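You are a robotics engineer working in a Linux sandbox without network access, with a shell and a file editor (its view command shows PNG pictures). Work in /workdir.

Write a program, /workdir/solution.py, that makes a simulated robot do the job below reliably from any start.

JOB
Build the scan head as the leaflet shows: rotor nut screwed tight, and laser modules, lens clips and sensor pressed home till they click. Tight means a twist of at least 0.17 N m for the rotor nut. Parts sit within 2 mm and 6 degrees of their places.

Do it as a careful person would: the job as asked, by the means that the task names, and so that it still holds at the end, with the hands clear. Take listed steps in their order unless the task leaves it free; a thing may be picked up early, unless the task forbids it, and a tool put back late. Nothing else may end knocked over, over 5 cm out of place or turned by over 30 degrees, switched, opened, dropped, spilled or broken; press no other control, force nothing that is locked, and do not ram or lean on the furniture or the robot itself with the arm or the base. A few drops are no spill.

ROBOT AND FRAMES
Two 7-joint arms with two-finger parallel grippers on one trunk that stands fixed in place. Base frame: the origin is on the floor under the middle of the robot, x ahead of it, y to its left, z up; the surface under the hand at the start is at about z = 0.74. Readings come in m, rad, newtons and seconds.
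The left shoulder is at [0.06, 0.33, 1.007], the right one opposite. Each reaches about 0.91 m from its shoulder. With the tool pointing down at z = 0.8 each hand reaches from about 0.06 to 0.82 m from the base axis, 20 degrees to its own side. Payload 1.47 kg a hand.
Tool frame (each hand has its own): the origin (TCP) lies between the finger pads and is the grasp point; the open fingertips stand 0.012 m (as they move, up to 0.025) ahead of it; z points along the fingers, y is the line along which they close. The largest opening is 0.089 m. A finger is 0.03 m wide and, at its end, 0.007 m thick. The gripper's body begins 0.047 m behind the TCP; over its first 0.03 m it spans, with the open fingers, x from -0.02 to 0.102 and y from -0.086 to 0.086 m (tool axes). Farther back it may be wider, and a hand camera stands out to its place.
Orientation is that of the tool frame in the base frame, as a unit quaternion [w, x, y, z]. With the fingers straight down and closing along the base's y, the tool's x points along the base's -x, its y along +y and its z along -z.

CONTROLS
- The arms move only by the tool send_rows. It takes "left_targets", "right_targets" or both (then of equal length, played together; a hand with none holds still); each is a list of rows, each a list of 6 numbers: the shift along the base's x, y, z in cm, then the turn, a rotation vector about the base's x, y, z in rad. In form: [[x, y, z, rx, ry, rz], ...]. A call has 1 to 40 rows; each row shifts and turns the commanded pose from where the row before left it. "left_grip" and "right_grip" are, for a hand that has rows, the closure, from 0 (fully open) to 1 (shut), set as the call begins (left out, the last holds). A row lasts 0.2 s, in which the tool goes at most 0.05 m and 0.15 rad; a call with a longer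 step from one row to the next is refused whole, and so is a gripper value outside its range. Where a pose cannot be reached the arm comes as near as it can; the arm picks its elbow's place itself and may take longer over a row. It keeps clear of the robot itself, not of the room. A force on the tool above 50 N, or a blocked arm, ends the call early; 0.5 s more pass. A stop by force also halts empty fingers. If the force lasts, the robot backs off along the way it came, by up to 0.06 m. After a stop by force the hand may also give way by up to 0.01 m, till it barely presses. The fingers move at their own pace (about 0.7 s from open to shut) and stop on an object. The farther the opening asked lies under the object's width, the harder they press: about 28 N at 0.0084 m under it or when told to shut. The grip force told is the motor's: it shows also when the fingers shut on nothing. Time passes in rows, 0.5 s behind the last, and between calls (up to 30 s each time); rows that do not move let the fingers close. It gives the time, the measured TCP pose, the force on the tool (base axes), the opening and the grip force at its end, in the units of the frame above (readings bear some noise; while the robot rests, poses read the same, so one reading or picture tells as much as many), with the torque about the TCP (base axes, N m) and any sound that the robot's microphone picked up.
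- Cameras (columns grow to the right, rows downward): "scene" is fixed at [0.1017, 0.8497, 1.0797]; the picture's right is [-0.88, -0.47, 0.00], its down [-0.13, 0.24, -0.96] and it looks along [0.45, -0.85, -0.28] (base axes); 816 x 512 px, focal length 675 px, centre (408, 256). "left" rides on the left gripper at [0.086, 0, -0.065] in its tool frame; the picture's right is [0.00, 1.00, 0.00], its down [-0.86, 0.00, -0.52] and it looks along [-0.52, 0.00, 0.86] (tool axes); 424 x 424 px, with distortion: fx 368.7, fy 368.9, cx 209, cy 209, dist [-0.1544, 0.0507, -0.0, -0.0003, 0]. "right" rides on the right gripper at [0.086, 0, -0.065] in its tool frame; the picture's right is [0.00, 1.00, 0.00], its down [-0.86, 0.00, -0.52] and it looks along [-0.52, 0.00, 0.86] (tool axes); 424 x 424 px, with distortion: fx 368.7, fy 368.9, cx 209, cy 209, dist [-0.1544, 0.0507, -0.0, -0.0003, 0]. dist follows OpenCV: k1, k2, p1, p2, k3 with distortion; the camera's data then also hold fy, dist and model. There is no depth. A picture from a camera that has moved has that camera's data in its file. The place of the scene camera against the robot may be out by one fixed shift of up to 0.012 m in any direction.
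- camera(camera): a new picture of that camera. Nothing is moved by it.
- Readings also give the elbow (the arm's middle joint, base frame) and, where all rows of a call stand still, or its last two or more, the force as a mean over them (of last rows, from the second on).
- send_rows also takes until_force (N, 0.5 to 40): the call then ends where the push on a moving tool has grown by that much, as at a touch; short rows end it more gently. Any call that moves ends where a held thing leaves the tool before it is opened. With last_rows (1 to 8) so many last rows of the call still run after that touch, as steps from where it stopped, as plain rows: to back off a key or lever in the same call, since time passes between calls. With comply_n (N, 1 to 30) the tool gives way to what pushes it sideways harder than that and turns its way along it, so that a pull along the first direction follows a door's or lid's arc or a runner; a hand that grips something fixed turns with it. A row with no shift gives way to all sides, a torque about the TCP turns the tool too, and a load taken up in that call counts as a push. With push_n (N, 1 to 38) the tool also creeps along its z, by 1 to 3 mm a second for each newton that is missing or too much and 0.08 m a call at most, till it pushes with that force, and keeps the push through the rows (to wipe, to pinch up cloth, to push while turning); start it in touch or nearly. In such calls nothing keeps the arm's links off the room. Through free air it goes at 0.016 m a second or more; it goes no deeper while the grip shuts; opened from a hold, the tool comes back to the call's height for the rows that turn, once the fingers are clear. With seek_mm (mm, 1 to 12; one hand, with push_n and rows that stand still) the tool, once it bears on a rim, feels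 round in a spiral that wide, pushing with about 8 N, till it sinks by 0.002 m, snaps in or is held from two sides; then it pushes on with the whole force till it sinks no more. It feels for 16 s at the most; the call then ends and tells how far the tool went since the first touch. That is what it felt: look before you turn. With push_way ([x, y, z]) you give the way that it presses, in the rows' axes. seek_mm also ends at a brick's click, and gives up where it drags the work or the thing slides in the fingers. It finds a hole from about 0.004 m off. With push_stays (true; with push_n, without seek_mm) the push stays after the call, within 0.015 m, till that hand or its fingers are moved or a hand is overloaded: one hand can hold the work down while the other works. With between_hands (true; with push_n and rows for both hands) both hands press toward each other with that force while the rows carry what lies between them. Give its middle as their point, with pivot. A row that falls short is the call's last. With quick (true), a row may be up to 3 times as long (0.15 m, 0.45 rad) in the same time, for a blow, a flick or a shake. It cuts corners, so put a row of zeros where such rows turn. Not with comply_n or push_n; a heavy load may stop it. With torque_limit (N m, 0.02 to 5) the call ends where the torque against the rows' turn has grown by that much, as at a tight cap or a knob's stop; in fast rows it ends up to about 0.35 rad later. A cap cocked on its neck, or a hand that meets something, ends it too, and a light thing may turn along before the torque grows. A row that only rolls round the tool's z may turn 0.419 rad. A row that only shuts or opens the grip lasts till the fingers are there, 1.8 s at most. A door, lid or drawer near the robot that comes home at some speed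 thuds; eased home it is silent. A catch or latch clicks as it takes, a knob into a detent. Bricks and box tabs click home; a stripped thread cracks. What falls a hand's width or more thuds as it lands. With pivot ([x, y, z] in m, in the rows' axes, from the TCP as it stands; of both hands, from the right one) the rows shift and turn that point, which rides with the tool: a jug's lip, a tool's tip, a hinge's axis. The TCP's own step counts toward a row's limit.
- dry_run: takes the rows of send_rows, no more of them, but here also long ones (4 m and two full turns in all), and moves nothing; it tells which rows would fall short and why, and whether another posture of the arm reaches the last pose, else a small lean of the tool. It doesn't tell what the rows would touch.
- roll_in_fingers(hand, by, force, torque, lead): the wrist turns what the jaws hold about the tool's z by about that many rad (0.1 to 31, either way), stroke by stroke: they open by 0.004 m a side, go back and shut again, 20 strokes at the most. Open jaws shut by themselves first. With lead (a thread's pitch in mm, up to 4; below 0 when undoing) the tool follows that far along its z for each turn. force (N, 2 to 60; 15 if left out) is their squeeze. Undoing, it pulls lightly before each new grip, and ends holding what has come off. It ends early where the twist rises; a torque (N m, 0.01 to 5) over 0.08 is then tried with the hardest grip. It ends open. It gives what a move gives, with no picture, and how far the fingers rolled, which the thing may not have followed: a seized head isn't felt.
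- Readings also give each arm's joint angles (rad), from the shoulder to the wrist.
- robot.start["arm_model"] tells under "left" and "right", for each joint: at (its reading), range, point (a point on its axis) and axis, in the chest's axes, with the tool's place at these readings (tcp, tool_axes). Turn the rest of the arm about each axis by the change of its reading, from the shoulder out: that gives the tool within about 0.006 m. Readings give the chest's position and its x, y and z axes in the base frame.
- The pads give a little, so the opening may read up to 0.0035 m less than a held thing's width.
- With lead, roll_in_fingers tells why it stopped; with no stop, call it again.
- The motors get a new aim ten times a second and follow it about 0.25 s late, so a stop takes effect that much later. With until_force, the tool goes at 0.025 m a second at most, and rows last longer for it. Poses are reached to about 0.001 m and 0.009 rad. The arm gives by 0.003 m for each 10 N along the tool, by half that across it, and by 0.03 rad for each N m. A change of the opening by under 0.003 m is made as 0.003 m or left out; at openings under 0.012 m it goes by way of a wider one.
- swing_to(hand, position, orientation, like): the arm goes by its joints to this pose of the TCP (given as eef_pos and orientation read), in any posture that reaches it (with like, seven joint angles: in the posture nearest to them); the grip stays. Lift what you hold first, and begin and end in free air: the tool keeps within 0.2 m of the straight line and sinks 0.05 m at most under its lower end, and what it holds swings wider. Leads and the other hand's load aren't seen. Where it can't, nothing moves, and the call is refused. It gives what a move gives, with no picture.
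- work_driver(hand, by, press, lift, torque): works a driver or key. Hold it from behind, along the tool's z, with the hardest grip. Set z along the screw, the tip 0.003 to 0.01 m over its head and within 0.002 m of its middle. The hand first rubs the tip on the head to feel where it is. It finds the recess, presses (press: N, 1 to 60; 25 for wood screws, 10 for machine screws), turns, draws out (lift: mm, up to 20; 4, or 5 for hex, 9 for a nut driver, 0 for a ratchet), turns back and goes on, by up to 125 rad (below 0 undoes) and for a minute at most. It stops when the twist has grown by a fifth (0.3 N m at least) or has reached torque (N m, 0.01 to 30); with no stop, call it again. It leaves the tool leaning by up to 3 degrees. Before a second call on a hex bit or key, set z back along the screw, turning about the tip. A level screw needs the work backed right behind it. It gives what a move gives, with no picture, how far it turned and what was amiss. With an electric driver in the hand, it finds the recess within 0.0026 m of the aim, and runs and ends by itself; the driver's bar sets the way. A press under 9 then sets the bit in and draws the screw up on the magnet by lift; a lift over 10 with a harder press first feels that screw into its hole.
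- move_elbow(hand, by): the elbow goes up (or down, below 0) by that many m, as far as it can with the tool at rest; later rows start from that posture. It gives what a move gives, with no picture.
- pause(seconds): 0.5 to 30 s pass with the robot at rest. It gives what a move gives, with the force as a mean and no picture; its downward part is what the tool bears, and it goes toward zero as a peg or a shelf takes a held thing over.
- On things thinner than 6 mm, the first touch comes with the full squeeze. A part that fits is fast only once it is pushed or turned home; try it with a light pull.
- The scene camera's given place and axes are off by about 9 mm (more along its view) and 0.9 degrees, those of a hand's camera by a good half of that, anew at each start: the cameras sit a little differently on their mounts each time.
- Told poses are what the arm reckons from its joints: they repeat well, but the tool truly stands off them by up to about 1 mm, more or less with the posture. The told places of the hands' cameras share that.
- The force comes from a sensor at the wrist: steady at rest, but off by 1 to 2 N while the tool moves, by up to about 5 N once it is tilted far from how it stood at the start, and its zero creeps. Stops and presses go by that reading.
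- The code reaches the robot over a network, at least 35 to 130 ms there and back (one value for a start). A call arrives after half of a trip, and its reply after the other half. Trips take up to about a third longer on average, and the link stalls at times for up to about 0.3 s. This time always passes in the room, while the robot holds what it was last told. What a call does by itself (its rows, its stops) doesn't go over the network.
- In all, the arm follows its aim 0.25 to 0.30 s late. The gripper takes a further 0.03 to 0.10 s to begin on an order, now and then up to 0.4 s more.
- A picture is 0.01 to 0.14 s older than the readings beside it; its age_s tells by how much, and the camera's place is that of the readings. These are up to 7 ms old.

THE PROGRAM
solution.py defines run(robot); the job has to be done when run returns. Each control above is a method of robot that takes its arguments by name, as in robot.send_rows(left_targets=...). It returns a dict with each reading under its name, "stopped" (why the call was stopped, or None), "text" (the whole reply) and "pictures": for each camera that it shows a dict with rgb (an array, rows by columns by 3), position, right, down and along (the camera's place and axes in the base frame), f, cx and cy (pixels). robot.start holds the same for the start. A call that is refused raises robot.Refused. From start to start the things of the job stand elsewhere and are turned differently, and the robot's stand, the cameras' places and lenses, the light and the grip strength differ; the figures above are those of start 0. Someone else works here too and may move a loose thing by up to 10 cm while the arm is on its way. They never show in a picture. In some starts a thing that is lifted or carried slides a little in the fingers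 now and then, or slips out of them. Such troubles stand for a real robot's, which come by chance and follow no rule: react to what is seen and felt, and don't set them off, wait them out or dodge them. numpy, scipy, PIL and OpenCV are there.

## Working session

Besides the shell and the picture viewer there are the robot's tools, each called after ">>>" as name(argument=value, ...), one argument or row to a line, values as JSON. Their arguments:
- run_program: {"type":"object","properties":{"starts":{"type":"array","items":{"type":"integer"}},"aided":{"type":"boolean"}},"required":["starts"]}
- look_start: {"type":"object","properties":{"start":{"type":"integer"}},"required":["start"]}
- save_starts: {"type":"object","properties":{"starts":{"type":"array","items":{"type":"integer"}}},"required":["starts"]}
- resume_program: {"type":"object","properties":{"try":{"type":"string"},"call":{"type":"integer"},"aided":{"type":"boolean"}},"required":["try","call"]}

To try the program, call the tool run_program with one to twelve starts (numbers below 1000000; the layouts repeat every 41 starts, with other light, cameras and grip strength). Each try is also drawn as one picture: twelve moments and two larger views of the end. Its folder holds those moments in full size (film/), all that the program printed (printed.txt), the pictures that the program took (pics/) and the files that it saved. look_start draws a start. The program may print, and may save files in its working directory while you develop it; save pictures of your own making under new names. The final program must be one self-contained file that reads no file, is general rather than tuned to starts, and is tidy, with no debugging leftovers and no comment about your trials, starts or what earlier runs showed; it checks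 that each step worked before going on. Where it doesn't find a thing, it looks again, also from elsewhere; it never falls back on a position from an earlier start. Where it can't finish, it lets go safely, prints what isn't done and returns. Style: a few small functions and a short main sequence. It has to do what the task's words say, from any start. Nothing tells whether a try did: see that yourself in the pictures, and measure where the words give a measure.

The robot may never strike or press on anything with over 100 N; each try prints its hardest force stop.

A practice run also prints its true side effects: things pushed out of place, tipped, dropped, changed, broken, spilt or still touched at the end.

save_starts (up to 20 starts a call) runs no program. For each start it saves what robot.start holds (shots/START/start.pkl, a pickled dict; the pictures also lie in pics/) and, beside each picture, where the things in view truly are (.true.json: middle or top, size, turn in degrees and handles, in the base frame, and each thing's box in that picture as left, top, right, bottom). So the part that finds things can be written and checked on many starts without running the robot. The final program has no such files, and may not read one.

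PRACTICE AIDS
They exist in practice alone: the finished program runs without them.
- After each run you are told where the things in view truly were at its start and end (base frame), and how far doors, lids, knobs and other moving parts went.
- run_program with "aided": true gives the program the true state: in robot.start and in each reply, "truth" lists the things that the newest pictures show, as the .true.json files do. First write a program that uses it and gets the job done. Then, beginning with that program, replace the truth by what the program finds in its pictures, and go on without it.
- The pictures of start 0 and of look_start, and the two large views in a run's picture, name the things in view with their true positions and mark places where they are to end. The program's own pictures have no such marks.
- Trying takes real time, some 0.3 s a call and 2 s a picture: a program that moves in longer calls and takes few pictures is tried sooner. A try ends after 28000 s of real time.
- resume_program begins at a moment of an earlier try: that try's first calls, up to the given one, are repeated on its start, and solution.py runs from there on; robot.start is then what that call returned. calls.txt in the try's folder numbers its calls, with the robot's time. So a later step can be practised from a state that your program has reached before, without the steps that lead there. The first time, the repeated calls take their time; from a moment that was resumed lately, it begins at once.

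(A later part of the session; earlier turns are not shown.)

>>> run_program(
  starts=[77,83,84,85,86,87,88,89],
  aided=true,
)

```text
start 77: the program ran to its end; ended at 1700 s after 713 calls; force stops 0; side effects: none; picture: runs/033_start77/film.png
truly, at the start (base frame, m): collimator lens middle [0.437, -0.253, 0.756], turned 105.0 degrees; beam mirror middle [0.645, 0.07, 0.757], turned 25.0 degrees; collimator lens middle [0.64, 0.131, 0.756], turned 173.0 degrees; beam mirror middle [0.768, -0.254, 0.757], turned -24.0 degrees; collimator lens middle [0.589, 0.184, 0.756], turned -156.0 degrees; beam mirror middle [0.741, -0.06, 0.757], turned -171.0 degrees; collimator lens middle [0.478, 0.03, 0.756], turned -21.0 degrees; beam mirror middle [0.439, -0.026, 0.757], turned 18.0 degrees; polygon mirror middle [0.772, -0.461, 0.746], turned 125.0 degrees; clamp ring middle [0.494, -0.407, 0.744], turned -92.0 degrees; long scan lens middle [0.467, -0.487, 0.753], turned 30.0 degrees; laser module middle [0.507, 0.163, 0.755], turned -74.0 degrees; laser module middle [0.754, 0.066, 0.75], turned -26.0 degrees; laser module middle [0.551, 0.1, 0.75], turned 83.0 degrees; laser module middle [0.479, 0.089, 0.75], turned -51.0 degrees; rotor nut middle [0.735, -0.332, 0.748], turned -91.0 degrees
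truly, at the end (base frame, m): collimator lens middle [0.59, -0.185, 0.77], turned 90.0 degrees; beam mirror middle [0.645, -0.135, 0.771], turned -45.0 degrees; collimator lens middle [0.59, -0.085, 0.77], turned -90.0 degrees; beam mirror middle [0.645, -0.185, 0.771], turned -46.0 degrees; collimator lens middle [0.59, -0.135, 0.77], turned 90.0 degrees; beam mirror middle [0.645, -0.035, 0.771], turned -45.0 degrees; collimator lens middle [0.59, -0.035, 0.77], turned 90.0 degrees; beam mirror middle [0.645, -0.085, 0.771], turned -45.0 degrees; polygon mirror middle [0.662, -0.275, 0.774], turned 1.0 degrees; clamp ring middle [0.662, -0.275, 0.784], turned 18.0 degrees; long scan lens middle [0.577, -0.27, 0.767], turned -90.0 degrees; laser module middle [0.532, -0.035, 0.769], turned -90.0 degrees; laser module middle [0.531, -0.185, 0.769], turned -90.0 degrees; laser module middle [0.532, -0.085, 0.769], turned -90.0 degrees; laser module middle [0.531, -0.135, 0.769], turned -90.0 degrees; rotor nut middle [0.662, -0.275, 0.796], turned 0.0 degrees
seated [4, 4, 4, 1, 1, 1, 1, 2, 1] real 1493

start 83: the program ran to its end; ended at 13857 s after 1515 calls; force stops 0; side effects: none; picture: runs/033_start83/film.png
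truly, at the start (base frame, m): collimator lens middle [0.413, 0.057, 0.756], turned 10.0 degrees; beam mirror middle [0.376, 0.171, 0.757], turned -20.0 degrees; collimator lens middle [0.714, -0.034, 0.756], turned -166.0 degrees; beam mirror middle [0.448, 0.1, 0.757], turned 153.0 degrees; collimator lens middle [0.689, -0.183, 0.756], turned 68.0 degrees; beam mirror middle [0.635, 0.183, 0.757], turned -98.0 degrees; collimator lens middle [0.752, 0.007, 0.756], turned -106.0 degrees; beam mirror middle [0.465, 0.155, 0.757], turned 116.0 degrees; polygon mirror middle [0.415, -0.387, 0.746], turned 61.0 degrees; clamp ring middle [0.405, -0.513, 0.744], turned -33.0 degrees; long scan lens middle [0.38, -0.113, 0.753], turned 113.0 degrees; laser module middle [0.561, 0.253, 0.75], turned 115.0 degrees; laser module middle [0.529, 0.111, 0.75], turned 130.0 degrees; laser module middle [0.661, 0.126, 0.75], turned -122.0 degrees; laser module middle [0.806, 0.253, 0.75], turned -4.0 degrees; rotor nut middle [0.651, -0.314, 0.748], turned -85.0 degrees
truly, at the end (base frame, m): collimator lens middle [0.543, 0.009, 0.77], turned -92.0 degrees; beam mirror middle [0.593, -0.143, 0.771], turned -47.0 degrees; collimator lens middle [0.54, -0.091, 0.77], turned 88.0 degrees; beam mirror middle [0.598, 0.007, 0.771], turned -47.0 degrees; collimator lens middle [0.538, -0.141, 0.77], turned -92.0 degrees; beam mirror middle [0.595, -0.093, 0.771], turned -47.0 degrees; collimator lens middle [0.541, -0.041, 0.77], turned 88.0 degrees; beam mirror middle [0.596, -0.043, 0.771], turned -47.0 degrees; polygon mirror middle [0.607, -0.234, 0.774], turned -51.0 degrees; clamp ring middle [0.607, -0.233, 0.784], turned 57.0 degrees; long scan lens middle [0.38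, -0.113, 0.753], turned 113.0 degrees; laser module middle [0.481, -0.089, 0.769], turned -92.0 degrees; laser module middle [0.485, 0.011, 0.769], turned -92.0 degrees; laser module middle [0.483, -0.039, 0.769], turned -92.0 degrees; laser module middle [0.479, -0.139, 0.769], turned -93.0 degrees; rotor nut middle [0.562, -0.356, 0.748], turned -89.0 degrees
Stopped: a rotor nut could not be put in. Not put in: rotor nut, long scan lens, lens clip, lens clip, sensor
seated [4, 4, 4, 1, 1, 0, 0, 0, 0] real 12780

start 84: the program ran to its end; ended at 1698 s after 734 calls; force stops 0; side effects: none; picture: runs/033_start84/film.png
truly, at the start (base frame, m): collimator lens middle [0.755, 0.132, 0.756], turned 15.0 degrees; beam mirror middle [0.543, 0.316, 0.757], turned 49.0 degrees; collimator lens middle [0.532, 0.267, 0.756], turned 167.0 degrees; beam mirror middle [0.756, 0.014, 0.757], turned -170.0 degrees; collimator lens middle [0.381, 0.282, 0.756], turned 82.0 degrees; beam mirror middle [0.783, 0.206, 0.757], turned -77.0 degrees; collimator lens middle [0.468, 0.285, 0.756], turned 133.0 degrees; beam mirror middle [0.641, 0.186, 0.757], turned 177.0 degrees; polygon mirror middle [0.444, -0.25, 0.746], turned 6.0 degrees; clamp ring middle [0.495, -0.329, 0.744], turned 49.0 degrees; long scan lens middle [0.596, -0.318, 0.753], turned 162.0 degrees; laser module middle [0.395, 0.203, 0.75], turned -112.0 degrees; laser module middle [0.521, 0.195, 0.75], turned -102.0 degrees; laser module middle [0.645, 0.373, 0.75], turned -101.0 degrees; laser module middle [0.691, 0.254, 0.75], turned -8.0 degrees; rotor nut middle [0.4, -0.348, 0.748], turned -24.0 degrees
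truly, at the end (base frame, m): collimator lens middle [0.54, 0.115, 0.77], turned -90.0 degrees; beam mirror middle [0.595, 0.015, 0.771], turned -45.0 degrees; collimator lens middle [0.54, 0.065, 0.77], turned -90.0 degrees; beam mirror middle [0.595, -0.035, 0.771], turned -45.0 degrees; collimator lens middle [0.54, -0.035, 0.77], turned -90.0 degrees; beam mirror middle [0.595, 0.065, 0.771], turned -45.0 degrees; collimator lens middle [0.54, 0.015, 0.77], turned -90.0 degrees; beam mirror middle [0.595, 0.115, 0.771], turned -45.0 degrees; polygon mirror middle [0.612, -0.125, 0.774], turned -90.0 degrees; clamp ring middle [0.612, -0.125, 0.784], turned 171.0 degrees; long scan lens middle [0.528, -0.12, 0.767], turned -90.0 degrees; laser module middle [0.482, 0.065, 0.769], turned -90.0 degrees; laser module middle [0.482, 0.115, 0.77], turned -90.0 degrees; laser module middle [0.482, -0.035, 0.769], turned -91.0 degrees; laser module middle [0.482, 0.015, 0.769], turned -90.0 degrees; rotor nut middle [0.612, -0.125, 0.796], turned 82.0 degrees
seated [4, 4, 4, 1, 1, 1, 1, 2, 1] real 1464

start 85: the program ran to its end; ended at 1537 s after 681 calls; force stops 0; side effects: none; picture: runs/033_start85/film.png
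truly, at the start (base frame, m): collimator lens middle [0.352, 0.182, 0.756], turned 86.0 degrees; beam mirror middle [0.339, 0.112, 0.757], turned -60.0 degrees; collimator lens middle [0.645, 0.306, 0.756], turned 77.0 degrees; beam mirror middle [0.695, 0.25, 0.757], turned -70.0 degrees; collimator lens middle [0.528, 0.325, 0.756], turned -3.0 degrees; beam mirror middle [0.611, 0.412, 0.757], turned -180.0 degrees; collimator lens middle [0.616, 0.345, 0.756], turned 160.0 degrees; beam mirror middle [0.689, -0.062, 0.757], turned 71.0 degrees; polygon mirror middle [0.608, -0.315, 0.746], turned 9.0 degrees; clamp ring middle [0.568, -0.203, 0.744], turned -90.0 degrees; long scan lens middle [0.401, -0.221, 0.753], turned 64.0 degrees; laser module middle [0.389, 0.247, 0.75], turned 72.0 degrees; laser module middle [0.731, 0.336, 0.75], turned 144.0 degrees; laser module middle [0.433, 0.347, 0.75], turned 9.0 degrees; laser module middle [0.657, 0.178, 0.75], turned -18.0 degrees; rotor nut middle [0.335, -0.257, 0.748], turned 163.0 degrees
truly, at the end (base frame, m): collimator lens middle [0.49, 0.115, 0.77], turned -90.0 degrees; beam mirror middle [0.544, 0.115, 0.771], turned -45.0 degrees; collimator lens middle [0.49, 0.065, 0.77], turned -90.0 degrees; beam mirror middle [0.545, 0.165, 0.771], turned -45.0 degrees; collimator lens middle [0.49, 0.165, 0.77], turned 90.0 degrees; beam mirror middle [0.544, 0.065, 0.771], turned -45.0 degrees; collimator lens middle [0.49, 0.015, 0.77], turned -90.0 degrees; beam mirror middle [0.545, 0.015, 0.771], turned -44.0 degrees; polygon mirror middle [0.562, -0.075, 0.774], turned -90.0 degrees; clamp ring middle [0.562, -0.075, 0.784], turned 11.0 degrees; long scan lens middle [0.478, -0.07, 0.767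], turned -90.0 degrees; laser module middle [0.431, 0.015, 0.769], turned -90.0 degrees; laser module middle [0.431, 0.065, 0.769], turned -90.0 degrees; laser module middle [0.432, 0.115, 0.769], turned -89.0 degrees; laser module middle [0.431, 0.165, 0.769], turned -90.0 degrees; rotor nut middle [0.562, -0.075, 0.796], turned 171.0 degrees
seated [4, 4, 4, 1, 1, 1, 1, 2, 1] real 1278

start 86: the program ran to its end; ended at 1593 s after 694 calls; force stops 0; side effects: none; picture: runs/033_start86/film.png
truly, at the start (base frame, m): collimator lens middle [0.451, 0.218, 0.756], turned -10.0 degrees; beam mirror middle [0.421, 0.375, 0.757], turned -20.0 degrees; collimator lens middle [0.409, 0.328, 0.756], turned -80.0 degrees; beam mirror middle [0.691, 0.228, 0.757], turned 84.0 degrees; collimator lens middle [0.586, 0.408, 0.756], turned 144.0 degrees; beam mirror middle [0.405, 0.046, 0.757], turned 135.0 degrees; collimator lens middle [0.702, -0.023, 0.756], turned -157.0 degrees; beam mirror middle [0.422, 0.274, 0.757], turned -111.0 degrees; polygon mirror middle [0.477, -0.221, 0.746], turned -146.0 degrees; clamp ring middle [0.599, -0.27, 0.744], turned -140.0 degrees; long scan lens middle [0.662, -0.277, 0.753], turned -81.0 degrees; laser module middle [0.61, 0.33, 0.75], turned -148.0 degrees; laser module middle [0.511, 0.33, 0.75], turned -84.0 degrees; laser module middle [0.687, 0.309, 0.75], turned 150.0 degrees; laser module middle [0.817, 0.249, 0.75], turned -152.0 degrees; rotor nut middle [0.557, -0.211, 0.748], turned 104.0 degrees
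truly, at the end (base frame, m): collimator lens middle [0.54, 0.165, 0.77], turned 90.0 degrees; beam mirror middle [0.595, 0.015, 0.771], turned -45.0 degrees; collimator lens middle [0.54, 0.065, 0.77], turned 90.0 degrees; beam mirror middle [0.595, 0.165, 0.771], turned -45.0 degrees; collimator lens middle [0.539, 0.015, 0.77], turned -90.0 degrees; beam mirror middle [0.594, 0.065, 0.771], turned -45.0 degrees; collimator lens middle [0.54, 0.115, 0.77], turned 90.0 degrees; beam mirror middle [0.595, 0.115, 0.771], turned -46.0 degrees; polygon mirror middle [0.612, -0.075, 0.774], turned 135.0 degrees; clamp ring middle [0.612, -0.075, 0.784], turned -61.0 degrees; long scan lens middle [0.528, -0.07, 0.767], turned 90.0 degrees; laser module middle [0.481, 0.115, 0.77], turned -91.0 degrees; laser module middle [0.481, 0.165, 0.77], turned -91.0 degrees; laser module middle [0.481, 0.065, 0.769], turned -90.0 degrees; laser module middle [0.481, 0.015, 0.769], turned -90.0 degrees; rotor nut middle [0.612, -0.075, 0.796], turned -161.0 degrees
seated [4, 4, 4, 1, 1, 1, 1, 2, 1] real 1309

start 87: the program ran to its end; ended at 1583 s after 722 calls; force stops 0; side effects: none; picture: runs/033_start87/film.png
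truly, at the start (base frame, m): collimator lens middle [0.708, 0.223, 0.756], turned 146.0 degrees; beam mirror middle [0.646, 0.234, 0.757], turned 2.0 degrees; collimator lens middle [0.659, 0.308, 0.756], turned -74.0 degrees; beam mirror middle [0.433, 0.219, 0.757], turned 147.0 degrees; collimator lens middle [0.556, 0.179, 0.756], turned 155.0 degrees; beam mirror middle [0.718, 0.001, 0.757], turned 176.0 degrees; collimator lens middle [0.44, 0.273, 0.756], turned -173.0 degrees; beam mirror middle [0.734, 0.081, 0.757], turned 164.0 degrees; polygon mirror middle [0.396, -0.233, 0.746], turned -171.0 degrees; clamp ring middle [0.702, -0.184, 0.744], turned -128.0 degrees; long scan lens middle [0.479, -0.262, 0.753], turned -115.0 degrees; laser module middle [0.536, 0.323, 0.75], turned -145.0 degrees; laser module middle [0.398, -0.034, 0.75], turned -168.0 degrees; laser module middle [0.505, 0.227, 0.75], turned 154.0 degrees; laser module middle [0.389, 0.296, 0.75], turned -95.0 degrees; rotor nut middle [0.698, -0.046, 0.748], turned 166.0 degrees
truly, at the end (base frame, m): collimator lens middle [0.54, 0.065, 0.77], turned -90.0 degrees; beam mirror middle [0.595, -0.035, 0.771], turned -45.0 degrees; collimator lens middle [0.54, -0.035, 0.77], turned 90.0 degrees; beam mirror middle [0.595, 0.015, 0.771], turned -45.0 degrees; collimator lens middle [0.54, 0.115, 0.77], turned -90.0 degrees; beam mirror middle [0.595, 0.065, 0.771], turned -45.0 degrees; collimator lens middle [0.54, 0.015, 0.77], turned -90.0 degrees; beam mirror middle [0.595, 0.115, 0.771], turned -45.0 degrees; polygon mirror middle [0.612, -0.125, 0.774], turned 90.0 degrees; clamp ring middle [0.612, -0.125, 0.784], turned -17.0 degrees; long scan lens middle [0.528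, -0.12, 0.767], turned 90.0 degrees; laser module middle [0.481, 0.015, 0.769], turned -90.0 degrees; laser module middle [0.482, 0.115, 0.769], turned -90.0 degrees; laser module middle [0.482, 0.065, 0.769], turned -90.0 degrees; laser module middle [0.481, -0.035, 0.769], turned -90.0 degrees; rotor nut middle [0.612, -0.125, 0.796], turned -87.0 degrees
seated [4, 4, 4, 1, 1, 1, 1, 2, 1] real 1386

start 88: the program ran to its end; ended at 1513 s after 673 calls; force stops 0; side effects: none; picture: runs/033_start88/film.png
truly, at the start (base frame, m): collimator lens middle [0.715, -0.156, 0.756], turned 46.0 degrees; beam mirror middle [0.713, 0.184, 0.757], turned 142.0 degrees; collimator lens middle [0.476, 0.041, 0.756], turned 62.0 degrees; beam mirror middle [0.349, -0.054, 0.757], turned 62.0 degrees; collimator lens middle [0.599, 0.168, 0.756], turned 130.0 degrees; beam mirror middle [0.34, -0.185, 0.757], turned -135.0 degrees; collimator lens middle [0.401, 0.2, 0.756], turned -120.0 degrees; beam mirror middle [0.655, -0.07, 0.757], turned -103.0 degrees; polygon mirror middle [0.351, -0.35, 0.746], turned 4.0 degrees; clamp ring middle [0.476, -0.421, 0.744], turned 33.0 degrees; long scan lens middle [0.566, -0.408, 0.753], turned -5.0 degrees; laser module middle [0.661, 0.174, 0.75], turned 85.0 degrees; laser module middle [0.586, 0.097, 0.75], turned -144.0 degrees; laser module middle [0.369, 0.065, 0.75], turned 28.0 degrees; laser module middle [0.498, 0.132, 0.75], turned -134.0 degrees; rotor nut middle [0.624, -0.485, 0.748], turned 83.0 degrees
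truly, at the end (base frame, m): collimator lens middle [0.49, -0.135, 0.77], turned -90.0 degrees; beam mirror middle [0.545, -0.185, 0.771], turned -45.0 degrees; collimator lens middle [0.49, -0.035, 0.77], turned -90.0 degrees; beam mirror middle [0.545, -0.136, 0.771], turned -45.0 degrees; collimator lens middle [0.49, -0.085, 0.77], turned -91.0 degrees; beam mirror middle [0.545, -0.085, 0.771], turned -45.0 degrees; collimator lens middle [0.49, -0.185, 0.77], turned 90.0 degrees; beam mirror middle [0.544, -0.035, 0.771], turned -45.0 degrees; polygon mirror middle [0.561, -0.275, 0.774], turned -88.0 degrees; clamp ring middle [0.561, -0.275, 0.784], turned 135.0 degrees; long scan lens middle [0.477, -0.27, 0.767], turned 90.0 degrees; laser module middle [0.431, -0.185, 0.769], turned -90.0 degrees; laser module middle [0.431, -0.085, 0.769], turned -90.0 degrees; laser module middle [0.432, -0.035, 0.769], turned -90.0 degrees; laser module middle [0.431, -0.135, 0.769], turned -90.0 degrees; rotor nut middle [0.562, -0.275, 0.796], turned -174.0 degrees
seated [4, 4, 4, 1, 1, 1, 1, 2, 1] real 1318

start 89: the program ran to its end; ended at 1878 s after 839 calls; force stops 0; side effects: none; picture: runs/033_start89/film.png
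truly, at the start (base frame, m): collimator lens middle [0.691, 0.018, 0.756], turned -119.0 degrees; beam mirror middle [0.349, -0.233, 0.757], turned 37.0 degrees; collimator lens middle [0.654, -0.07, 0.756], turned -78.0 degrees; beam mirror middle [0.458, 0.134, 0.757], turned -19.0 degrees; collimator lens middle [0.616, 0.173, 0.756], turned -28.0 degrees; beam mirror middle [0.35, 0.085, 0.757], turned -109.0 degrees; collimator lens middle [0.549, 0.152, 0.756], turned -83.0 degrees; beam mirror middle [0.365, 0.14, 0.757], turned 30.0 degrees; polygon mirror middle [0.495, -0.453, 0.746], turned 34.0 degrees; clamp ring middle [0.603, -0.374, 0.744], turned -69.0 degrees; long scan lens middle [0.606, -0.449, 0.753], turned 159.0 degrees; laser module middle [0.43, 0.068, 0.75], turned -80.0 degrees; laser module middle [0.347, -0.019, 0.75], turned -24.0 degrees; laser module middle [0.559, 0.1, 0.75], turned 80.0 degrees; laser module middle [0.671, 0.075, 0.75], turned 94.0 degrees; rotor nut middle [0.69, -0.186, 0.748], turned 62.0 degrees
truly, at the end (base frame, m): collimator lens middle [0.49, -0.035, 0.77], turned 90.0 degrees; beam mirror middle [0.545, -0.085, 0.771], turned -45.0 degrees; collimator lens middle [0.49, -0.185, 0.77], turned -90.0 degrees; beam mirror middle [0.545, -0.135, 0.771], turned -45.0 degrees; collimator lens middle [0.49, -0.135, 0.77], turned -90.0 degrees; beam mirror middle [0.545, -0.035, 0.771], turned -45.0 degrees; collimator lens middle [0.49, -0.085, 0.77], turned 90.0 degrees; beam mirror middle [0.545, -0.185, 0.771], turned -45.0 degrees; polygon mirror middle [0.562, -0.275, 0.774], turned -90.0 degrees; clamp ring middle [0.562, -0.275, 0.784], turned 30.0 degrees; long scan lens middle [0.478, -0.27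, 0.767], turned -90.0 degrees; laser module middle [0.432, -0.135, 0.769], turned -90.0 degrees; laser module middle [0.431, -0.035, 0.77], turned -90.0 degrees; laser module middle [0.431, -0.085, 0.769], turned -91.0 degrees; laser module middle [0.432, -0.185, 0.769], turned -90.0 degrees; rotor nut middle [0.562, -0.275, 0.796], turned 172.0 degrees
seated [4, 4, 4, 1, 1, 1, 1, 2, 1] real 1622
```

```bash
cd /workdir/runs/033_start83; ls; wc log.txt; grep -n "TROUBLE\|roll\|SLIDE rotor\|follow_plate" log.txt | head -80 | cut -c1-260
```

```text
calls.txt
events.pkl
film
film.png
log.txt
pics
printed.txt
solution.py
states.pkl
  1505  26687 168288 log.txt
484:   SLIDE rotor nut tool frame [ 0.36  1.75 -0.09] tilt 0
488:    #585 roll r 0 {'by': 22, 'force': 25, 'torque': 0.24, 'lead': 1.0} t=1272 p=[ 614.2 -226.4  820.1] F=[-0.6 -0.1 -0.1] M=[ 0.01 -0.1  -0.01] w=35.3  fingers rolled: 16.057 | strokes: 6
489:    #586 roll r 0 {'by': 22, 'force': 25, 'torque': 0.24, 'lead': 1.0} t=1332 p=[ 614.3 -226.3  818.9] F=[-0.1  0.   0.3] M=[-0.01 -0.03 -0.01] w=35.7  fingers rolled: 15.708 | strokes: 6
490:    #587 roll r 0 {'by': 22, 'force': 25, 'torque': 0.24, 'lead': 1.0} t=1375 p=[ 613.1 -226.4  819.6] F=[-0.8  0.   0.2] M=[-0.02 -0.13 -0.01] w=35.7 STOP the twist at the wrist rose to the torque asked for fingers rolled: 6.336 | strokes: 5
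491:    #588 roll r 0 {'by': 22, 'force': 25, 'torque': 0.24, 'lead': 1.0} t=1422 p=[ 614.2 -226.9  819.8] F=[-0.1 -0.2 -0.2] M=[ 0.02 -0.02 -0.01] w=35.7 STOP the twist at the wrist rose to the torque asked for fingers rolled: 6.353 | strokes: 7
492:    #589 roll r 0 {'by': -31, 'force': 40, 'lead': -1.0} t=1495 p=[ 613.5 -226.1  821.7] F=[ 0.  -0.5  0. ] M=[ 0.06 -0.01  0.01] w=35.7  fingers rolled: -16.598 | strokes: 7
493:    #590 roll r 0 {'by': -31, 'force': 40, 'lead': -1.0} t=1570 p=[ 613.3 -226.2  823.9] F=[-0.3 -0.1  0.2] M=[ 0.   -0.06  0.01] w=35.7  fingers rolled: -15.708 | strokes: 6
494:    #591 roll r 0 {'by': -31, 'force': 40, 'lead': -1.0} t=1614 p=[ 613.3 -225.8  829.8] F=[-0.5 -0.2 -0.3] M=[ 0.03 -0.09  0.  ] w=23.2 STOP it has come off its thread and is still held fingers rolled: -9.425 | strokes: 4
495:    TROUBLE screw the rotor nut did not get tight
496:   TROUBLE put_in the rotor nut did not get tight
503:  > follow_plate [] n=599 real=1336 cpu=202
504:   fit[follow_plate] pic#601 share=0.98/1213 moved=[-0.18  0.18 -0.2   0.   -0.    0.02] 
518:   SLIDE rotor nut tool frame [ 0.41  1.91 -0.64] tilt 1
521:    #616 roll r 0 {'by': 22, 'force': 25, 'torque': 0.24, 'lead': 1.0} t=1718 p=[ 614.6 -227.2  822.3] F=[-0.6  0.2 -0.1] M=[-0.03 -0.12  0.  ] w=35.7  fingers rolled: 16.232 | strokes: 6
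522:    #617 roll r 0 {'by': 22, 'force': 25, 'torque': 0.24, 'lead': 1.0} t=1778 p=[ 614.3 -226.8  822.6] F=[-0.3  0.2  0. ] M=[-0.03 -0.07  0.  ] w=35.7  fingers rolled: 15.708 | strokes: 6
523:    #618 roll r 0 {'by': 22, 'force': 25, 'torque': 0.24, 'lead': 1.0} t=1812 p=[ 613.5 -226.7  822.1] F=[ 0.1  0.2 -0.2] M=[-0.03 -0.01  0.  ] w=35.7 STOP the twist at the wrist rose to the torque asked for fingers rolled: 5.428 | strokes: 4
524:    #619 roll r 0 {'by': 22, 'force': 25, 'torque': 0.24, 'lead': 1.0} t=1841 p=[ 613.4 -226.7  822.1] F=[-0.3  0.6 -0.5] M=[-0.1  -0.08  0.01] w=35.7 STOP the twist at the wrist rose to the torque asked for fingers rolled: 1.03 | strokes: 4
525:    #620 roll r 0 {'by': -31, 'force': 40, 'lead': -1.0} t=1914 p=[ 613.6 -226.6  823.9] F=[ 0.   0.7 -0.8] M=[-0.12 -0.03  0.01] w=35.7  fingers rolled: -16.074 | strokes: 7
526:    #621 roll r 0 {'by': -31, 'force': 40, 'lead': -1.0} t=1988 p=[ 613.4 -226.6  825.9] F=[ 0.1  0.7 -1.1] M=[-0.12 -0.02  0.  ] w=35.7  fingers rolled: -15.533 | strokes: 6
527:    #622 roll r 0 {'by': -31, 'force': 40, 'lead': -1.0} t=2032 p=[ 612.5 -226.7  831.6] F=[ 0.1  0.6 -1.6] M=[-0.11 -0.02  0.01] w=23.2 STOP it has come off its thread and is still held fingers rolled: -9.425 | strokes: 4
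528:    TROUBLE screw the rotor nut did not get tight
529:   TROUBLE put_in the rotor nut did not get tight
537:  > follow_plate [] n=631 real=1643 cpu=210
538:   fit[follow_plate] pic#633 share=0.99/1294 moved=[ 0.06  0.55 -0.22  0.   -0.    0.04] 
552:   SLIDE rotor nut tool frame [-0.43  2.17 -0.34] tilt 1
556:    #648 roll r 0 {'by': 22, 'force': 25, 'torque': 0.24, 'lead': 1.0} t=2142 p=[ 614.  -226.6  822.2] F=[ 0.3  0.3 -1.2] M=[-0.05  0.01  0.03] w=35.7  fingers rolled: 16.232 | strokes: 6
557:    #649 roll r 0 {'by': 22, 'force': 25, 'torque': 0.24, 'lead': 1.0} t=2201 p=[ 614.  -226.8  823.1] F=[-0.2  0.5 -1. ] M=[-0.1  -0.07  0.02] w=35.7  fingers rolled: 15.708 | strokes: 6
558:    #650 roll r 0 {'by': 22, 'force': 25, 'torque': 0.24, 'lead': 1.0} t=2236 p=[ 614.2 -226.4  823.4] F=[ 0.  -0.1 -1.1] M=[ 0.   -0.03  0.02] w=35.7 STOP the twist at the wrist rose to the torque asked for fingers rolled: 5.411 | strokes: 4
559:    #651 roll r 0 {'by': 22, 'force': 25, 'torque': 0.24, 'lead': 1.0} t=2264 p=[ 613.7 -226.9  823.9] F=[ 0.1  0.3 -1.2] M=[-0.06 -0.01  0.03] w=35.7 STOP the twist at the wrist rose to the torque asked for fingers rolled: 2.653 | strokes: 3
560:    #652 roll r 0 {'by': -31, 'force': 40, 'lead': -1.0} t=2338 p=[ 613.2 -227.1  826.4] F=[ 0.7  0.4 -1.3] M=[-0.07  0.07  0.04] w=35.7  fingers rolled: -17.471 | strokes: 7
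561:    #653 roll r 0 {'by': -31, 'force': 40, 'lead': -1.0} t=2413 p=[ 613.7 -226.6  828.7] F=[ 0.8  1.  -0.9] M=[-0.17  0.08  0.03] w=35.7  fingers rolled: -15.708 | strokes: 6
562:    #654 roll r 0 {'by': -31, 'force': 40, 'lead': -1.0} t=2444 p=[ 613.7 -227.3  834.9] F=[ 0.4  0.8 -1.1] M=[-0.13  0.03  0.03] w=23.2 STOP it has come off its thread and is still held fingers rolled: -6.283 | strokes: 3
563:    TROUBLE screw the rotor nut did not get tight
564:   TROUBLE put_in the rotor nut did not get tight
572:  > follow_plate [] n=663 real=1942 cpu=216
573:   fit[follow_plate] pic#665 share=0.99/1292 moved=[-0.06  0.76 -0.09  0.   -0.    0.05] 
587:   SLIDE rotor nut tool frame [ 0.34  2.07 -1.18] tilt 1
590:    #679 roll r 0 {'by': 22, 'force': 25, 'torque': 0.24, 'lead': 1.0} t=2546 p=[ 614.1 -226.7  822.4] F=[ 0.1  0.8 -0.8] M=[-0.14 -0.02  0.02] w=35.7  fingers rolled: 16.232 | strokes: 6
591:    #680 roll r 0 {'by': 22, 'force': 25, 'torque': 0.24, 'lead': 1.0} t=2606 p=[ 614.2 -226.7  823. ] F=[ 0.1  0.5 -1. ] M=[-0.09 -0.03  0.02] w=35.7  fingers rolled: 15.708 | strokes: 6
592:    #681 roll r 0 {'by': 22, 'force': 25, 'torque': 0.24, 'lead': 1.0} t=2640 p=[ 613.7 -226.8  822.9] F=[ 0.6  0.6 -0.6] M=[-0.11  0.05  0.03] w=35.7 STOP the twist at the wrist rose to the torque asked for fingers rolled: 5.411 | strokes: 4
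593:    #682 roll r 0 {'by': 22, 'force': 25, 'torque': 0.24, 'lead': 1.0} t=2665 p=[ 613.9 -226.8  822.5] F=[ 0.2  0.7 -0.7] M=[-0.14 -0.02  0.03] w=35.7 STOP the twist at the wrist rose to the torque asked for fingers rolled: 1.588 | strokes: 3
594:    #683 roll r 0 {'by': -31, 'force': 40, 'lead': -1.0} t=2738 p=[ 613.1 -226.8  824.8] F=[ 0.7  0.3 -0.7] M=[-0.07  0.06  0.03] w=35.7  fingers rolled: -16.424 | strokes: 7
595:    #684 roll r 0 {'by': -31, 'force': 40, 'lead': -1.0} t=2813 p=[ 613.4 -226.8  827.3] F=[ 0.6  0.8 -0.8] M=[-0.14  0.04  0.03] w=35.7  fingers rolled: -15.708 | strokes: 6
596:    #685 roll r 0 {'by': -31, 'force': 40, 'lead': -1.0} t=2844 p=[ 613.4 -226.1  833.4] F=[ 0.4  0.5 -1.3] M=[-0.11  0.01  0.02] w=23.2 STOP it has come off its thread and is still held fingers rolled: -6.283 | strokes: 3
597:    TROUBLE screw the rotor nut did not get tight
598:   TROUBLE put_in the rotor nut did not get tight
606:  > follow_plate [] n=694 real=2217 cpu=223
607:   fit[follow_plate] pic#696 share=0.98/1178 moved=[ 0.11 -0.52 -0.25  0.   -0.   -0.04] 
621:   SLIDE rotor nut tool frame [ 0.27  1.74 -0.93] tilt 1
625:    #711 roll r 0 {'by': 22, 'force': 25, 'torque': 0.24, 'lead': 1.0} t=2963 p=[ 613.4 -226.8  820.1] F=[ 0.6  0.7 -0.7] M=[-0.14  0.04  0.02] w=35.3  fingers rolled: 19.373 | strokes: 7
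626:    #712 roll r 0 {'by': 22, 'force': 25, 'torque': 0.24, 'lead': 1.0} t=3022 p=[ 612.5 -226.8  821. ] F=[ 0.7  0.8 -1.2] M=[-0.15  0.05  0.01] w=35.7  fingers rolled: 15.708 | strokes: 6
627:    #713 roll r 0 {'by': 22, 'force': 25, 'torque': 0.24, 'lead': 1.0} t=3046 p=[ 613.7 -226.2  820.7] F=[ 0.2  0.8 -1.4] M=[-0.15 -0.02  0.01] w=35.7 STOP the twist at the wrist rose to the torque asked for fingers rolled: 2.339 | strokes: 3
628:    #714 roll r 0 {'by': 22, 'force': 25, 'torque': 0.24, 'lead': 1.0} t=3069 p=[ 613.6 -226.9  820.8] F=[ 0.2  0.4 -1.6] M=[-0.08 -0.02  0.02] w=35.7 STOP the twist at the wrist rose to the torque asked for fingers rolled: 1.1 | strokes: 3
629:    #715 roll r 0 {'by': -31, 'force': 40, 'lead': -1.0} t=3142 p=[ 612.6 -227.   823.5] F=[ 0.6  0.6 -1.8] M=[-0.11  0.02  0.02] w=35.7  fingers rolled: -16.074 | strokes: 7
630:    #716 roll r 0 {'by': -31, 'force': 40, 'lead': -1.0} t=3216 p=[ 613.3 -227.1  825.5] F=[ 0.6  0.2 -1.6] M=[-0.05  0.03  0.02] w=35.7  fingers rolled: -15.708 | strokes: 6
631:    #717 roll r 0 {'by': -31, 'force': 40, 'lead': -1.0} t=3246 p=[ 613.2 -227.3  831.5] F=[ 0.2  0.4 -2. ] M=[-0.1  -0.02  0.03] w=23.2 STOP it has come off its thread and is still held fingers rolled: -6.283 | strokes: 3
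632:    TROUBLE screw the rotor nut did not get tight
633:   TROUBLE put_in the rotor nut did not get tight
641:  > follow_plate [] n=726 real=2457 cpu=230
642:   fit[follow_plate] pic#728 share=1.00/1286 moved=[-0.25 -0.18 -0.17  0.   -0.   -0.13] 
656:   SLIDE rotor nut tool frame [-0.16  2.05 -0.5 ] tilt 0
660:    #744 roll r 0 {'by': 22, 'force': 25, 'torque': 0.24, 'lead': 1.0} t=3356 p=[ 612.8 -226.9  821.7] F=[ 0.3  0.5 -1.7] M=[-0.11 -0.02  0.02] w=35.7  fingers rolled: 16.232 | strokes: 6
661:    #745 roll r 0 {'by': 22, 'force': 25, 'torque': 0.24, 'lead': 1.0} t=3416 p=[ 613.7 -226.9  822.4] F=[ 0.7  0.1 -1.7] M=[-0.06  0.03  0.02] w=35.7  fingers rolled: 15.708 | strokes: 6
662:    #746 roll r 0 {'by': 22, 'force': 25, 'torque': 0.24, 'lead': 1.0} t=3464 p=[ 613.5 -227.2  822.3] F=[ 0.3  0.4 -1.7] M=[-0.1  -0.03  0.02] w=35.7 STOP the twist at the wrist rose to the torque asked for fingers rolled: 6.946 | strokes: 6
663:    #747 roll r 0 {'by': 22, 'force': 25, 'torque': 0.24, 'lead': 1.0} t=3498 p=[ 613.6 -227.2  822.7] F=[ 0.3  0.3 -1.8] M=[-0.08 -0.02  0.02] w=35.7 STOP the twist at the wrist rose to the torque asked for fingers rolled: 1.815 | strokes: 4
664:    #748 roll r 0 {'by': -31, 'force': 40, 'lead': -1.0} t=3560 p=[ 613.3 -227.1  824.8] F=[ 0.4  0.2 -1.9] M=[-0.07 -0.01  0.03] w=35.7  fingers rolled: -14.504 | strokes: 6
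665:    #749 roll r 0 {'by': -31, 'force': 40, 'lead': -1.0} t=3636 p=[ 612.7 -227.1  826.8] F=[ 0.3  0.4 -1.5] M=[-0.1  -0.03  0.02] w=35.7  fingers rolled: -15.708 | strokes: 6
666:    #750 roll r 0 {'by': -31, 'force': 40, 'lead': -1.0} t=3681 p=[ 612.7 -226.5  833.4] F=[ 0.6  0.6 -2.5] M=[-0.13  0.02  0.02] w=23.2 STOP it has come off its thread and is still held fingers rolled: -9.425 | strokes: 4
667:    TROUBLE screw the rotor nut did not get tight
668:   TROUBLE put_in the rotor nut did not get tight
676:  > follow_plate [] n=759 real=2733 cpu=236
677:   fit[follow_plate] pic#761 share=0.98/1308 moved=[ 0.07 -0.25 -0.13  0.   -0.   -0.17] 
691:   SLIDE rotor nut tool frame [0.91 1.52 0.21] tilt 0
695:    #777 roll r 0 {'by': 22, 'force': 25, 'torque': 0.24, 'lead': 1.0} t=3804 p=[ 611.7 -227.6  821.1] F=[ 0.3  0.5 -1.8] M=[-0.11 -0.03  0.02] w=35.7  fingers rolled: 19.373 | strokes: 7
696:    #778 roll r 0 {'by': 22, 'force': 25, 'torque': 0.24, 'lead': 1.0} t=3863 p=[ 612.8 -227.9  821.6] F=[ 0.2  0.8 -1.8] M=[-0.16 -0.05  0.02] w=35.7  fingers rolled: 15.708 | strokes: 6
697:    #779 roll r 0 {'by': 22, 'force': 25, 'torque': 0.24, 'lead': 1.0} t=3887 p=[ 613.6 -226.9  821.6] F=[ 0.2  0.9 -1.7] M=[-0.17 -0.04  0.02] w=35.7 STOP the twist at the wrist rose to the torque asked for fingers rolled: 2.321 | strokes: 3
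698:    #780 roll r 0 {'by': 22, 'force': 25, 'torque': 0.24, 'lead': 1.0} t=3901 p=[ 613.2 -226.5  821.3] F=[ 0.1  0.6 -1.4] M=[-0.14 -0.06  0.01] w=35.7 STOP the twist at the wrist rose to the torque asked for fingers rolled: 0.541 | strokes: 2
699:    #781 roll r 0 {'by': -31, 'force': 40, 'lead': -1.0} t=3974 p=[ 612.7 -227.4  823.6] F=[-0.2  0.4 -1.5] M=[-0.11 -0.11  0.01] w=35.7  fingers rolled: -17.471 | strokes: 7
700:    #782 roll r 0 {'by': -31, 'force': 40, 'lead': -1.0} t=4048 p=[ 613.2 -227.3  825.7] F=[ 0.7  0.4 -1.6] M=[-0.11  0.03  0.01] w=35.7  fingers rolled: -15.533 | strokes: 6
701:    #783 roll r 0 {'by': -31, 'force': 40, 'lead': -1.0} t=4079 p=[ 612.4 -227.9  831.3] F=[ 0.3  1.  -1.9] M=[-0.2  -0.02  0.02] w=23.2 STOP it has come off its thread and is still held fingers rolled: -6.283 | strokes: 3
```

```bash
cd /workdir/dev; cat src/i_acts.py src/z_main.py
```

```text
# ---------------------------------------------------------------- handling parts

NUT_PITCH, NUT_THREAD, NUT_TWIST = 1.0, 6.5 * MM, 0.24  # mm a turn; how far it is screwed down; N m


def draw_back(arm, hold):
    arm.grip(hold.width + 2 * hold.gap)
    arm.move(backed(arm.aim, 0.04))


def pick(arm, bench, part, hold):
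    """Takes a part, after a last look at it."""
    kind = part.kind
    arm.grip(hold.width + 2 * hold.gap)
    travel(arm, bench, backed(part.T @ hold.G, 0.035))
    found = fit(kind.model, part.T, [arm.look()], bench.scene(part), RESTING, (8, 5, 3, 2))
    doubted, part.place, part.perched = part.perched, None, True  # in doubt, till it is in the hand
    if found.share > 0.45:
        part.T = found.T
    elif found.expected > 10 and not doubted:
        raise Trouble(f"a {kind.name} doesn't lie as it seemed to")
    goal = part.T @ hold.G
    if arm.move(backed(goal, 0.028), goal, until_force=5):  # the fingertips may have met the bench, and given way
        arm.move(backed(goal, 1.5 * MM), until_force=5)
    if norm(offset(arm.tool, goal)[:3]) < 3.5 * MM:
        arm.grip(0)
    if not -2.5 * MM < arm.width - hold.width < 2.5 * MM + hold.play:
        arm.barred.append(arm.reading("joint angles"))
        draw_back(arm, hold)
        raise Trouble(f"the fingers missed a {kind.name}")
    T, part.perched = inv(arm.tool) @ part.T, False
    arm.load = Load(part, hold, pose([T[0, 3], inv(hold.G)[1, 3], T[2, 3]], hold.G[:3, :3].T))


def bring_in(arm, bench):
    """Takes the held part away from the bench's edges, just clear of the top, as far as the way is free."""
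    part, start = arm.load.part, raised(arm.aim, 6 * MM)
    shifts = (np.insert(disc(0.11, 16), 2, 0, axis=1)[:, None] * np.linspace(0, 1, 12)[:, None]).reshape(-1, 3)
    tools = np.array([pose(shift) @ start for shift in shifts])
    _, wrists, good = arm.postures(tools)
    good &= headroom(arm, bench.relief(part), tools, wrists) > 2 * MM
    risks = exposure(apply(inv(bench.frame), part.middle + shifts)) + 0.2 * norm(shifts, axis=1)
    gains = (risks[0] - risks) * good.reshape(16, 12).cumprod(1).ravel()
    if gains.max() > 0.012:
        check(arm.move(start, tools[gains.argmax()], until_force=8))


def let_go(arm):
    load, arm.load = arm.load, None
    load.part.T = arm.tool @ load.T
    draw_back(arm, load.hold)


def lower(arm, goal, start, force):
    """Lowers the held part to a pose till it bears; returns how far above that pose it is."""
    path = [raised(goal, height) @ inv(arm.load.T) for height in np.arange(start, -0.0025, -0.002)]
    arm.move(*path, until_force=force)
    return above(arm, goal)


def above(arm, goal):
    if arm.width < arm.load.hold.width - 3 * MM:
        raise Trouble(f"a {arm.load.part.kind.name} has slipped out")
    return offset(arm.tool @ arm.load.T, goal)[2]


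def set_down(arm, bench, goal):
    """Leaves the held part on the bench."""
    part = arm.load.part
    travel(arm, bench, raised(goal, 0.03) @ inv(arm.load.T))
    height = lower(arm, goal, 0.016, 3)
    if height > 2.5 * MM:  # a jolt of the arm can feel like a touch
        height = lower(arm, goal, height, 3)
    if height > 0.011:
        bench.notice(arm.look(), part)
        raise Trouble("something is in the way on the bench")
    let_go(arm)
    part.T = raised(part.T, -height)


def line_up(arm, bench, place):
    """Brings the held part over its place. Returns the place as the camera sees it from there."""
    part = arm.load.part
    travel(arm, bench, raised(place, (part.kind.entry + 9) * MM) @ inv(arm.load.T))
    view = arm.look()
    shift = plate_shift([view], bench, bench.scene(part)[1:] + [(part.kind.model, view.tool @ arm.load.T)])
    if shift is None:
        raise Trouble("the plate isn't where it was")
    return shift @ place


def screw(arm):
    """Turns the nut down till the wrist feels that it is tight; takes it off again if it doesn't get there."""
    start = arm.tool
    for _ in range(4):
        stopped = arm.call("roll_in_fingers", hand=arm.side, by=22, force=25, torque=NUT_TWIST, lead=NUT_PITCH)
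        arm.aim = arm.tool
        if "torque asked" in (stopped or "") and offset(start, arm.tool)[2] > 0.4 * NUT_THREAD:
            return
    for _ in range(3):
        if arm.width > arm.load.hold.width + 3 * MM:
            arm.call("roll_in_fingers", hand=arm.side, by=-31, force=40, lead=-NUT_PITCH)
            arm.aim = arm.tool
    raise Trouble("the rotor nut did not get tight")


def sink(arm, kind, rest):
    """Lowers the held part into its place by feel, and presses it till it clicks if it is to."""
    arm.heard, slid = "", min(0.75 * kind.entry, 8) * MM  # it may have slid down in the fingers by so much
    height = lower(arm, rest, (kind.entry + 4) * MM - NUT_THREAD * (kind is NUT), 4)
    for _ in range(3):  # it may jam on its way
        if "snap" not in arm.heard and (height > 1.5 * MM or kind.clicks):
            arm.move(arm.aim, push_n=18 if kind.clicks else 8, seek_mm=3)
        before, height = height, above(arm, rest)
        if before - 2 * MM < height < slid:
            break
    if kind.clicks and "snap" not in arm.heard and height < 6 * MM:
        arm.move(*[arm.aim] * 8, push_n=30)
    if "snap" not in arm.heard and (height > slid or kind.clicks):
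        raise Trouble(f"a {kind.name} did not go in")


def put_in(arm, bench, place, number):
    """Puts the held part into its place by sight and feel, lets go and checks it."""
    part, kind = arm.load.part, arm.load.part.kind
    seen = line_up(arm, bench, place)
    sink(arm, kind, raised(seen, NUT_THREAD * (kind is NUT)))
    if kind is NUT:
        screw(arm)
    let_go(arm)
    part.T, part.place = place, number
    if not (kind.clicks or kind is NUT or sits_right(part, [arm.look()], bench, seen)):
        review([arm, arm.other], bench, [part])


def recover(arm, bench):
    """Leaves the hand empty after a step that went wrong, and finds what has slipped out of it."""
    part, bench.upset = arm.load.part, True
    for seed in range(4):
        part.T = arm.tool @ arm.load.T
        arm.grip(0)
        if arm.width < 2 * MM:
            let_go(arm)
            bench.lose(part)
            bench.jolted = [near for near in bench.near(bench.lost, 0.09) if near.kind in UNFASTENED]
            return hunt([arm, arm.other], bench, part.kind, bench.lost, 0.09)
        goal = spare_spot(arm, bench, part, arm.load.hold, seed)
        if goal is not None:
            with suppress(Trouble):
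                return set_down(arm, bench, goal)
    arm.move(raised(arm.aim, BENCH_Z - part.middle[2]), until_force=3)
    let_go(arm)
    part.perched = True


# ---------------------------------------------------------------- the job

def next_part(arms, bench, turn):
    """The part to move next, freshly seen: one that has fallen on something, or else one that is due."""
    if bench.jolted and not any(part.perched for part in bench.parts):
        review(arms, bench, bench.jolted)
        bench.jolted = []
    kind = bench.due()[0]
    if bench.surplus(kind) < 0:
        search(arms, bench, kind)
    if bench.surplus(kind) < 0:
        raise Lost(f"a {kind.name} was not found")
    parts = [part for part in bench.parts if part.perched] or sorted(
        bench.loose(kind), key=lambda part: norm(part.middle - bench.plate[:3, 3]) - part.T[2, :3] @ (0, 0.5, 1))
    part = inspect(arms, bench, parts[turn % len(parts)])
    return part if part and (part.perched or part.kind is kind) else None


def carry_out(bench, step):
    pick(step.arm, bench, step.part, step.hold)
    bring_in(step.arm, bench)
    if step.place is None:
        set_down(step.arm, bench, step.goal)
    else:
        put_in(step.arm, bench, step.goal, step.place)


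def making_room(arms, bench, part):
    """Takes away the parts that hem another in and aren't fast, till there is a way out for it; returns that."""
    around = sorted(bench.near(part.middle, part.kind.radius + 0.04), key=lambda p: norm(p.middle - part.middle))
    for other in around[1:]:
        if other in bench.loose():
            other = inspect(arms, bench, other)
        movable = other in bench.parts and (other.place is None or other.kind in UNFASTENED)
        if movable and not way_out(arms, bench, part):
            step = way_out(arms, bench, other)
            if step:
                carry_out(bench, step)
    return part in bench.parts and way_out(arms, bench, part)


def advance(arms, bench, turn):
    """Makes one move: a part goes into its place, or onto the bench for a better hold."""
    part = next_part(arms, bench, turn)
    if not part:
        return
    step = None if part.perched else next_step(arms, bench, part)
    step = step or way_out(arms, bench, part) or making_room(arms, bench, part)
    if not step:
        for arm in arms:
            arm.barred.clear()
        raise Trouble(f"there is no way to take a {part.kind.name}")
    carry_out(bench, step)


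def install(arms, bench):
    """Gets one more part into its place, trying again where a move goes wrong."""
    due, setbacks = len(bench.due()), 0
    for _ in range(30):
        try:
            advance(arms, bench, setbacks // 2)
        except Trouble:
            setbacks += 1
            for arm in arms:
                if arm.load:
                    recover(arm, bench)
                    follow_plate(arms, bench)
        if len(bench.due()) < due:
            for arm in arms:
                arm.barred.clear()
            return
    raise Lost(f"a {bench.due()[0].name} could not be put in")


def assemble(arms, bench):
    while bench.due():
        install(arms, bench)


def withdraw(arms, bench):
    """Takes the hands clear of the work, the right one to where its camera shows all of it."""
    for arm in arms:
        with suppress(Trouble):
            park(arm, bench)
    look_at(arms[1:], bench, bench.plate[:3, 3], 0.36)


def run(robot):
    arms = left, right = Arm(robot, "left"), Arm(robot, "right")
    left.other, right.other, bench = right, left, None
    try:
        bench = Bench(first_sight(arms))
        survey(arms, bench)
        assemble(arms, bench)
        review(arms, bench, [part for part in bench.parts if part.kind in UNFASTENED])
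        assemble(arms, bench)  # any that were knocked out of place
    except (Lost, Trouble) as reason:
        print(f"Stopped: {reason}. Not put in:", ", ".join(kind.name for kind in (bench.due() if bench else KINDS)))
    if bench:
        withdraw(arms, bench)
```

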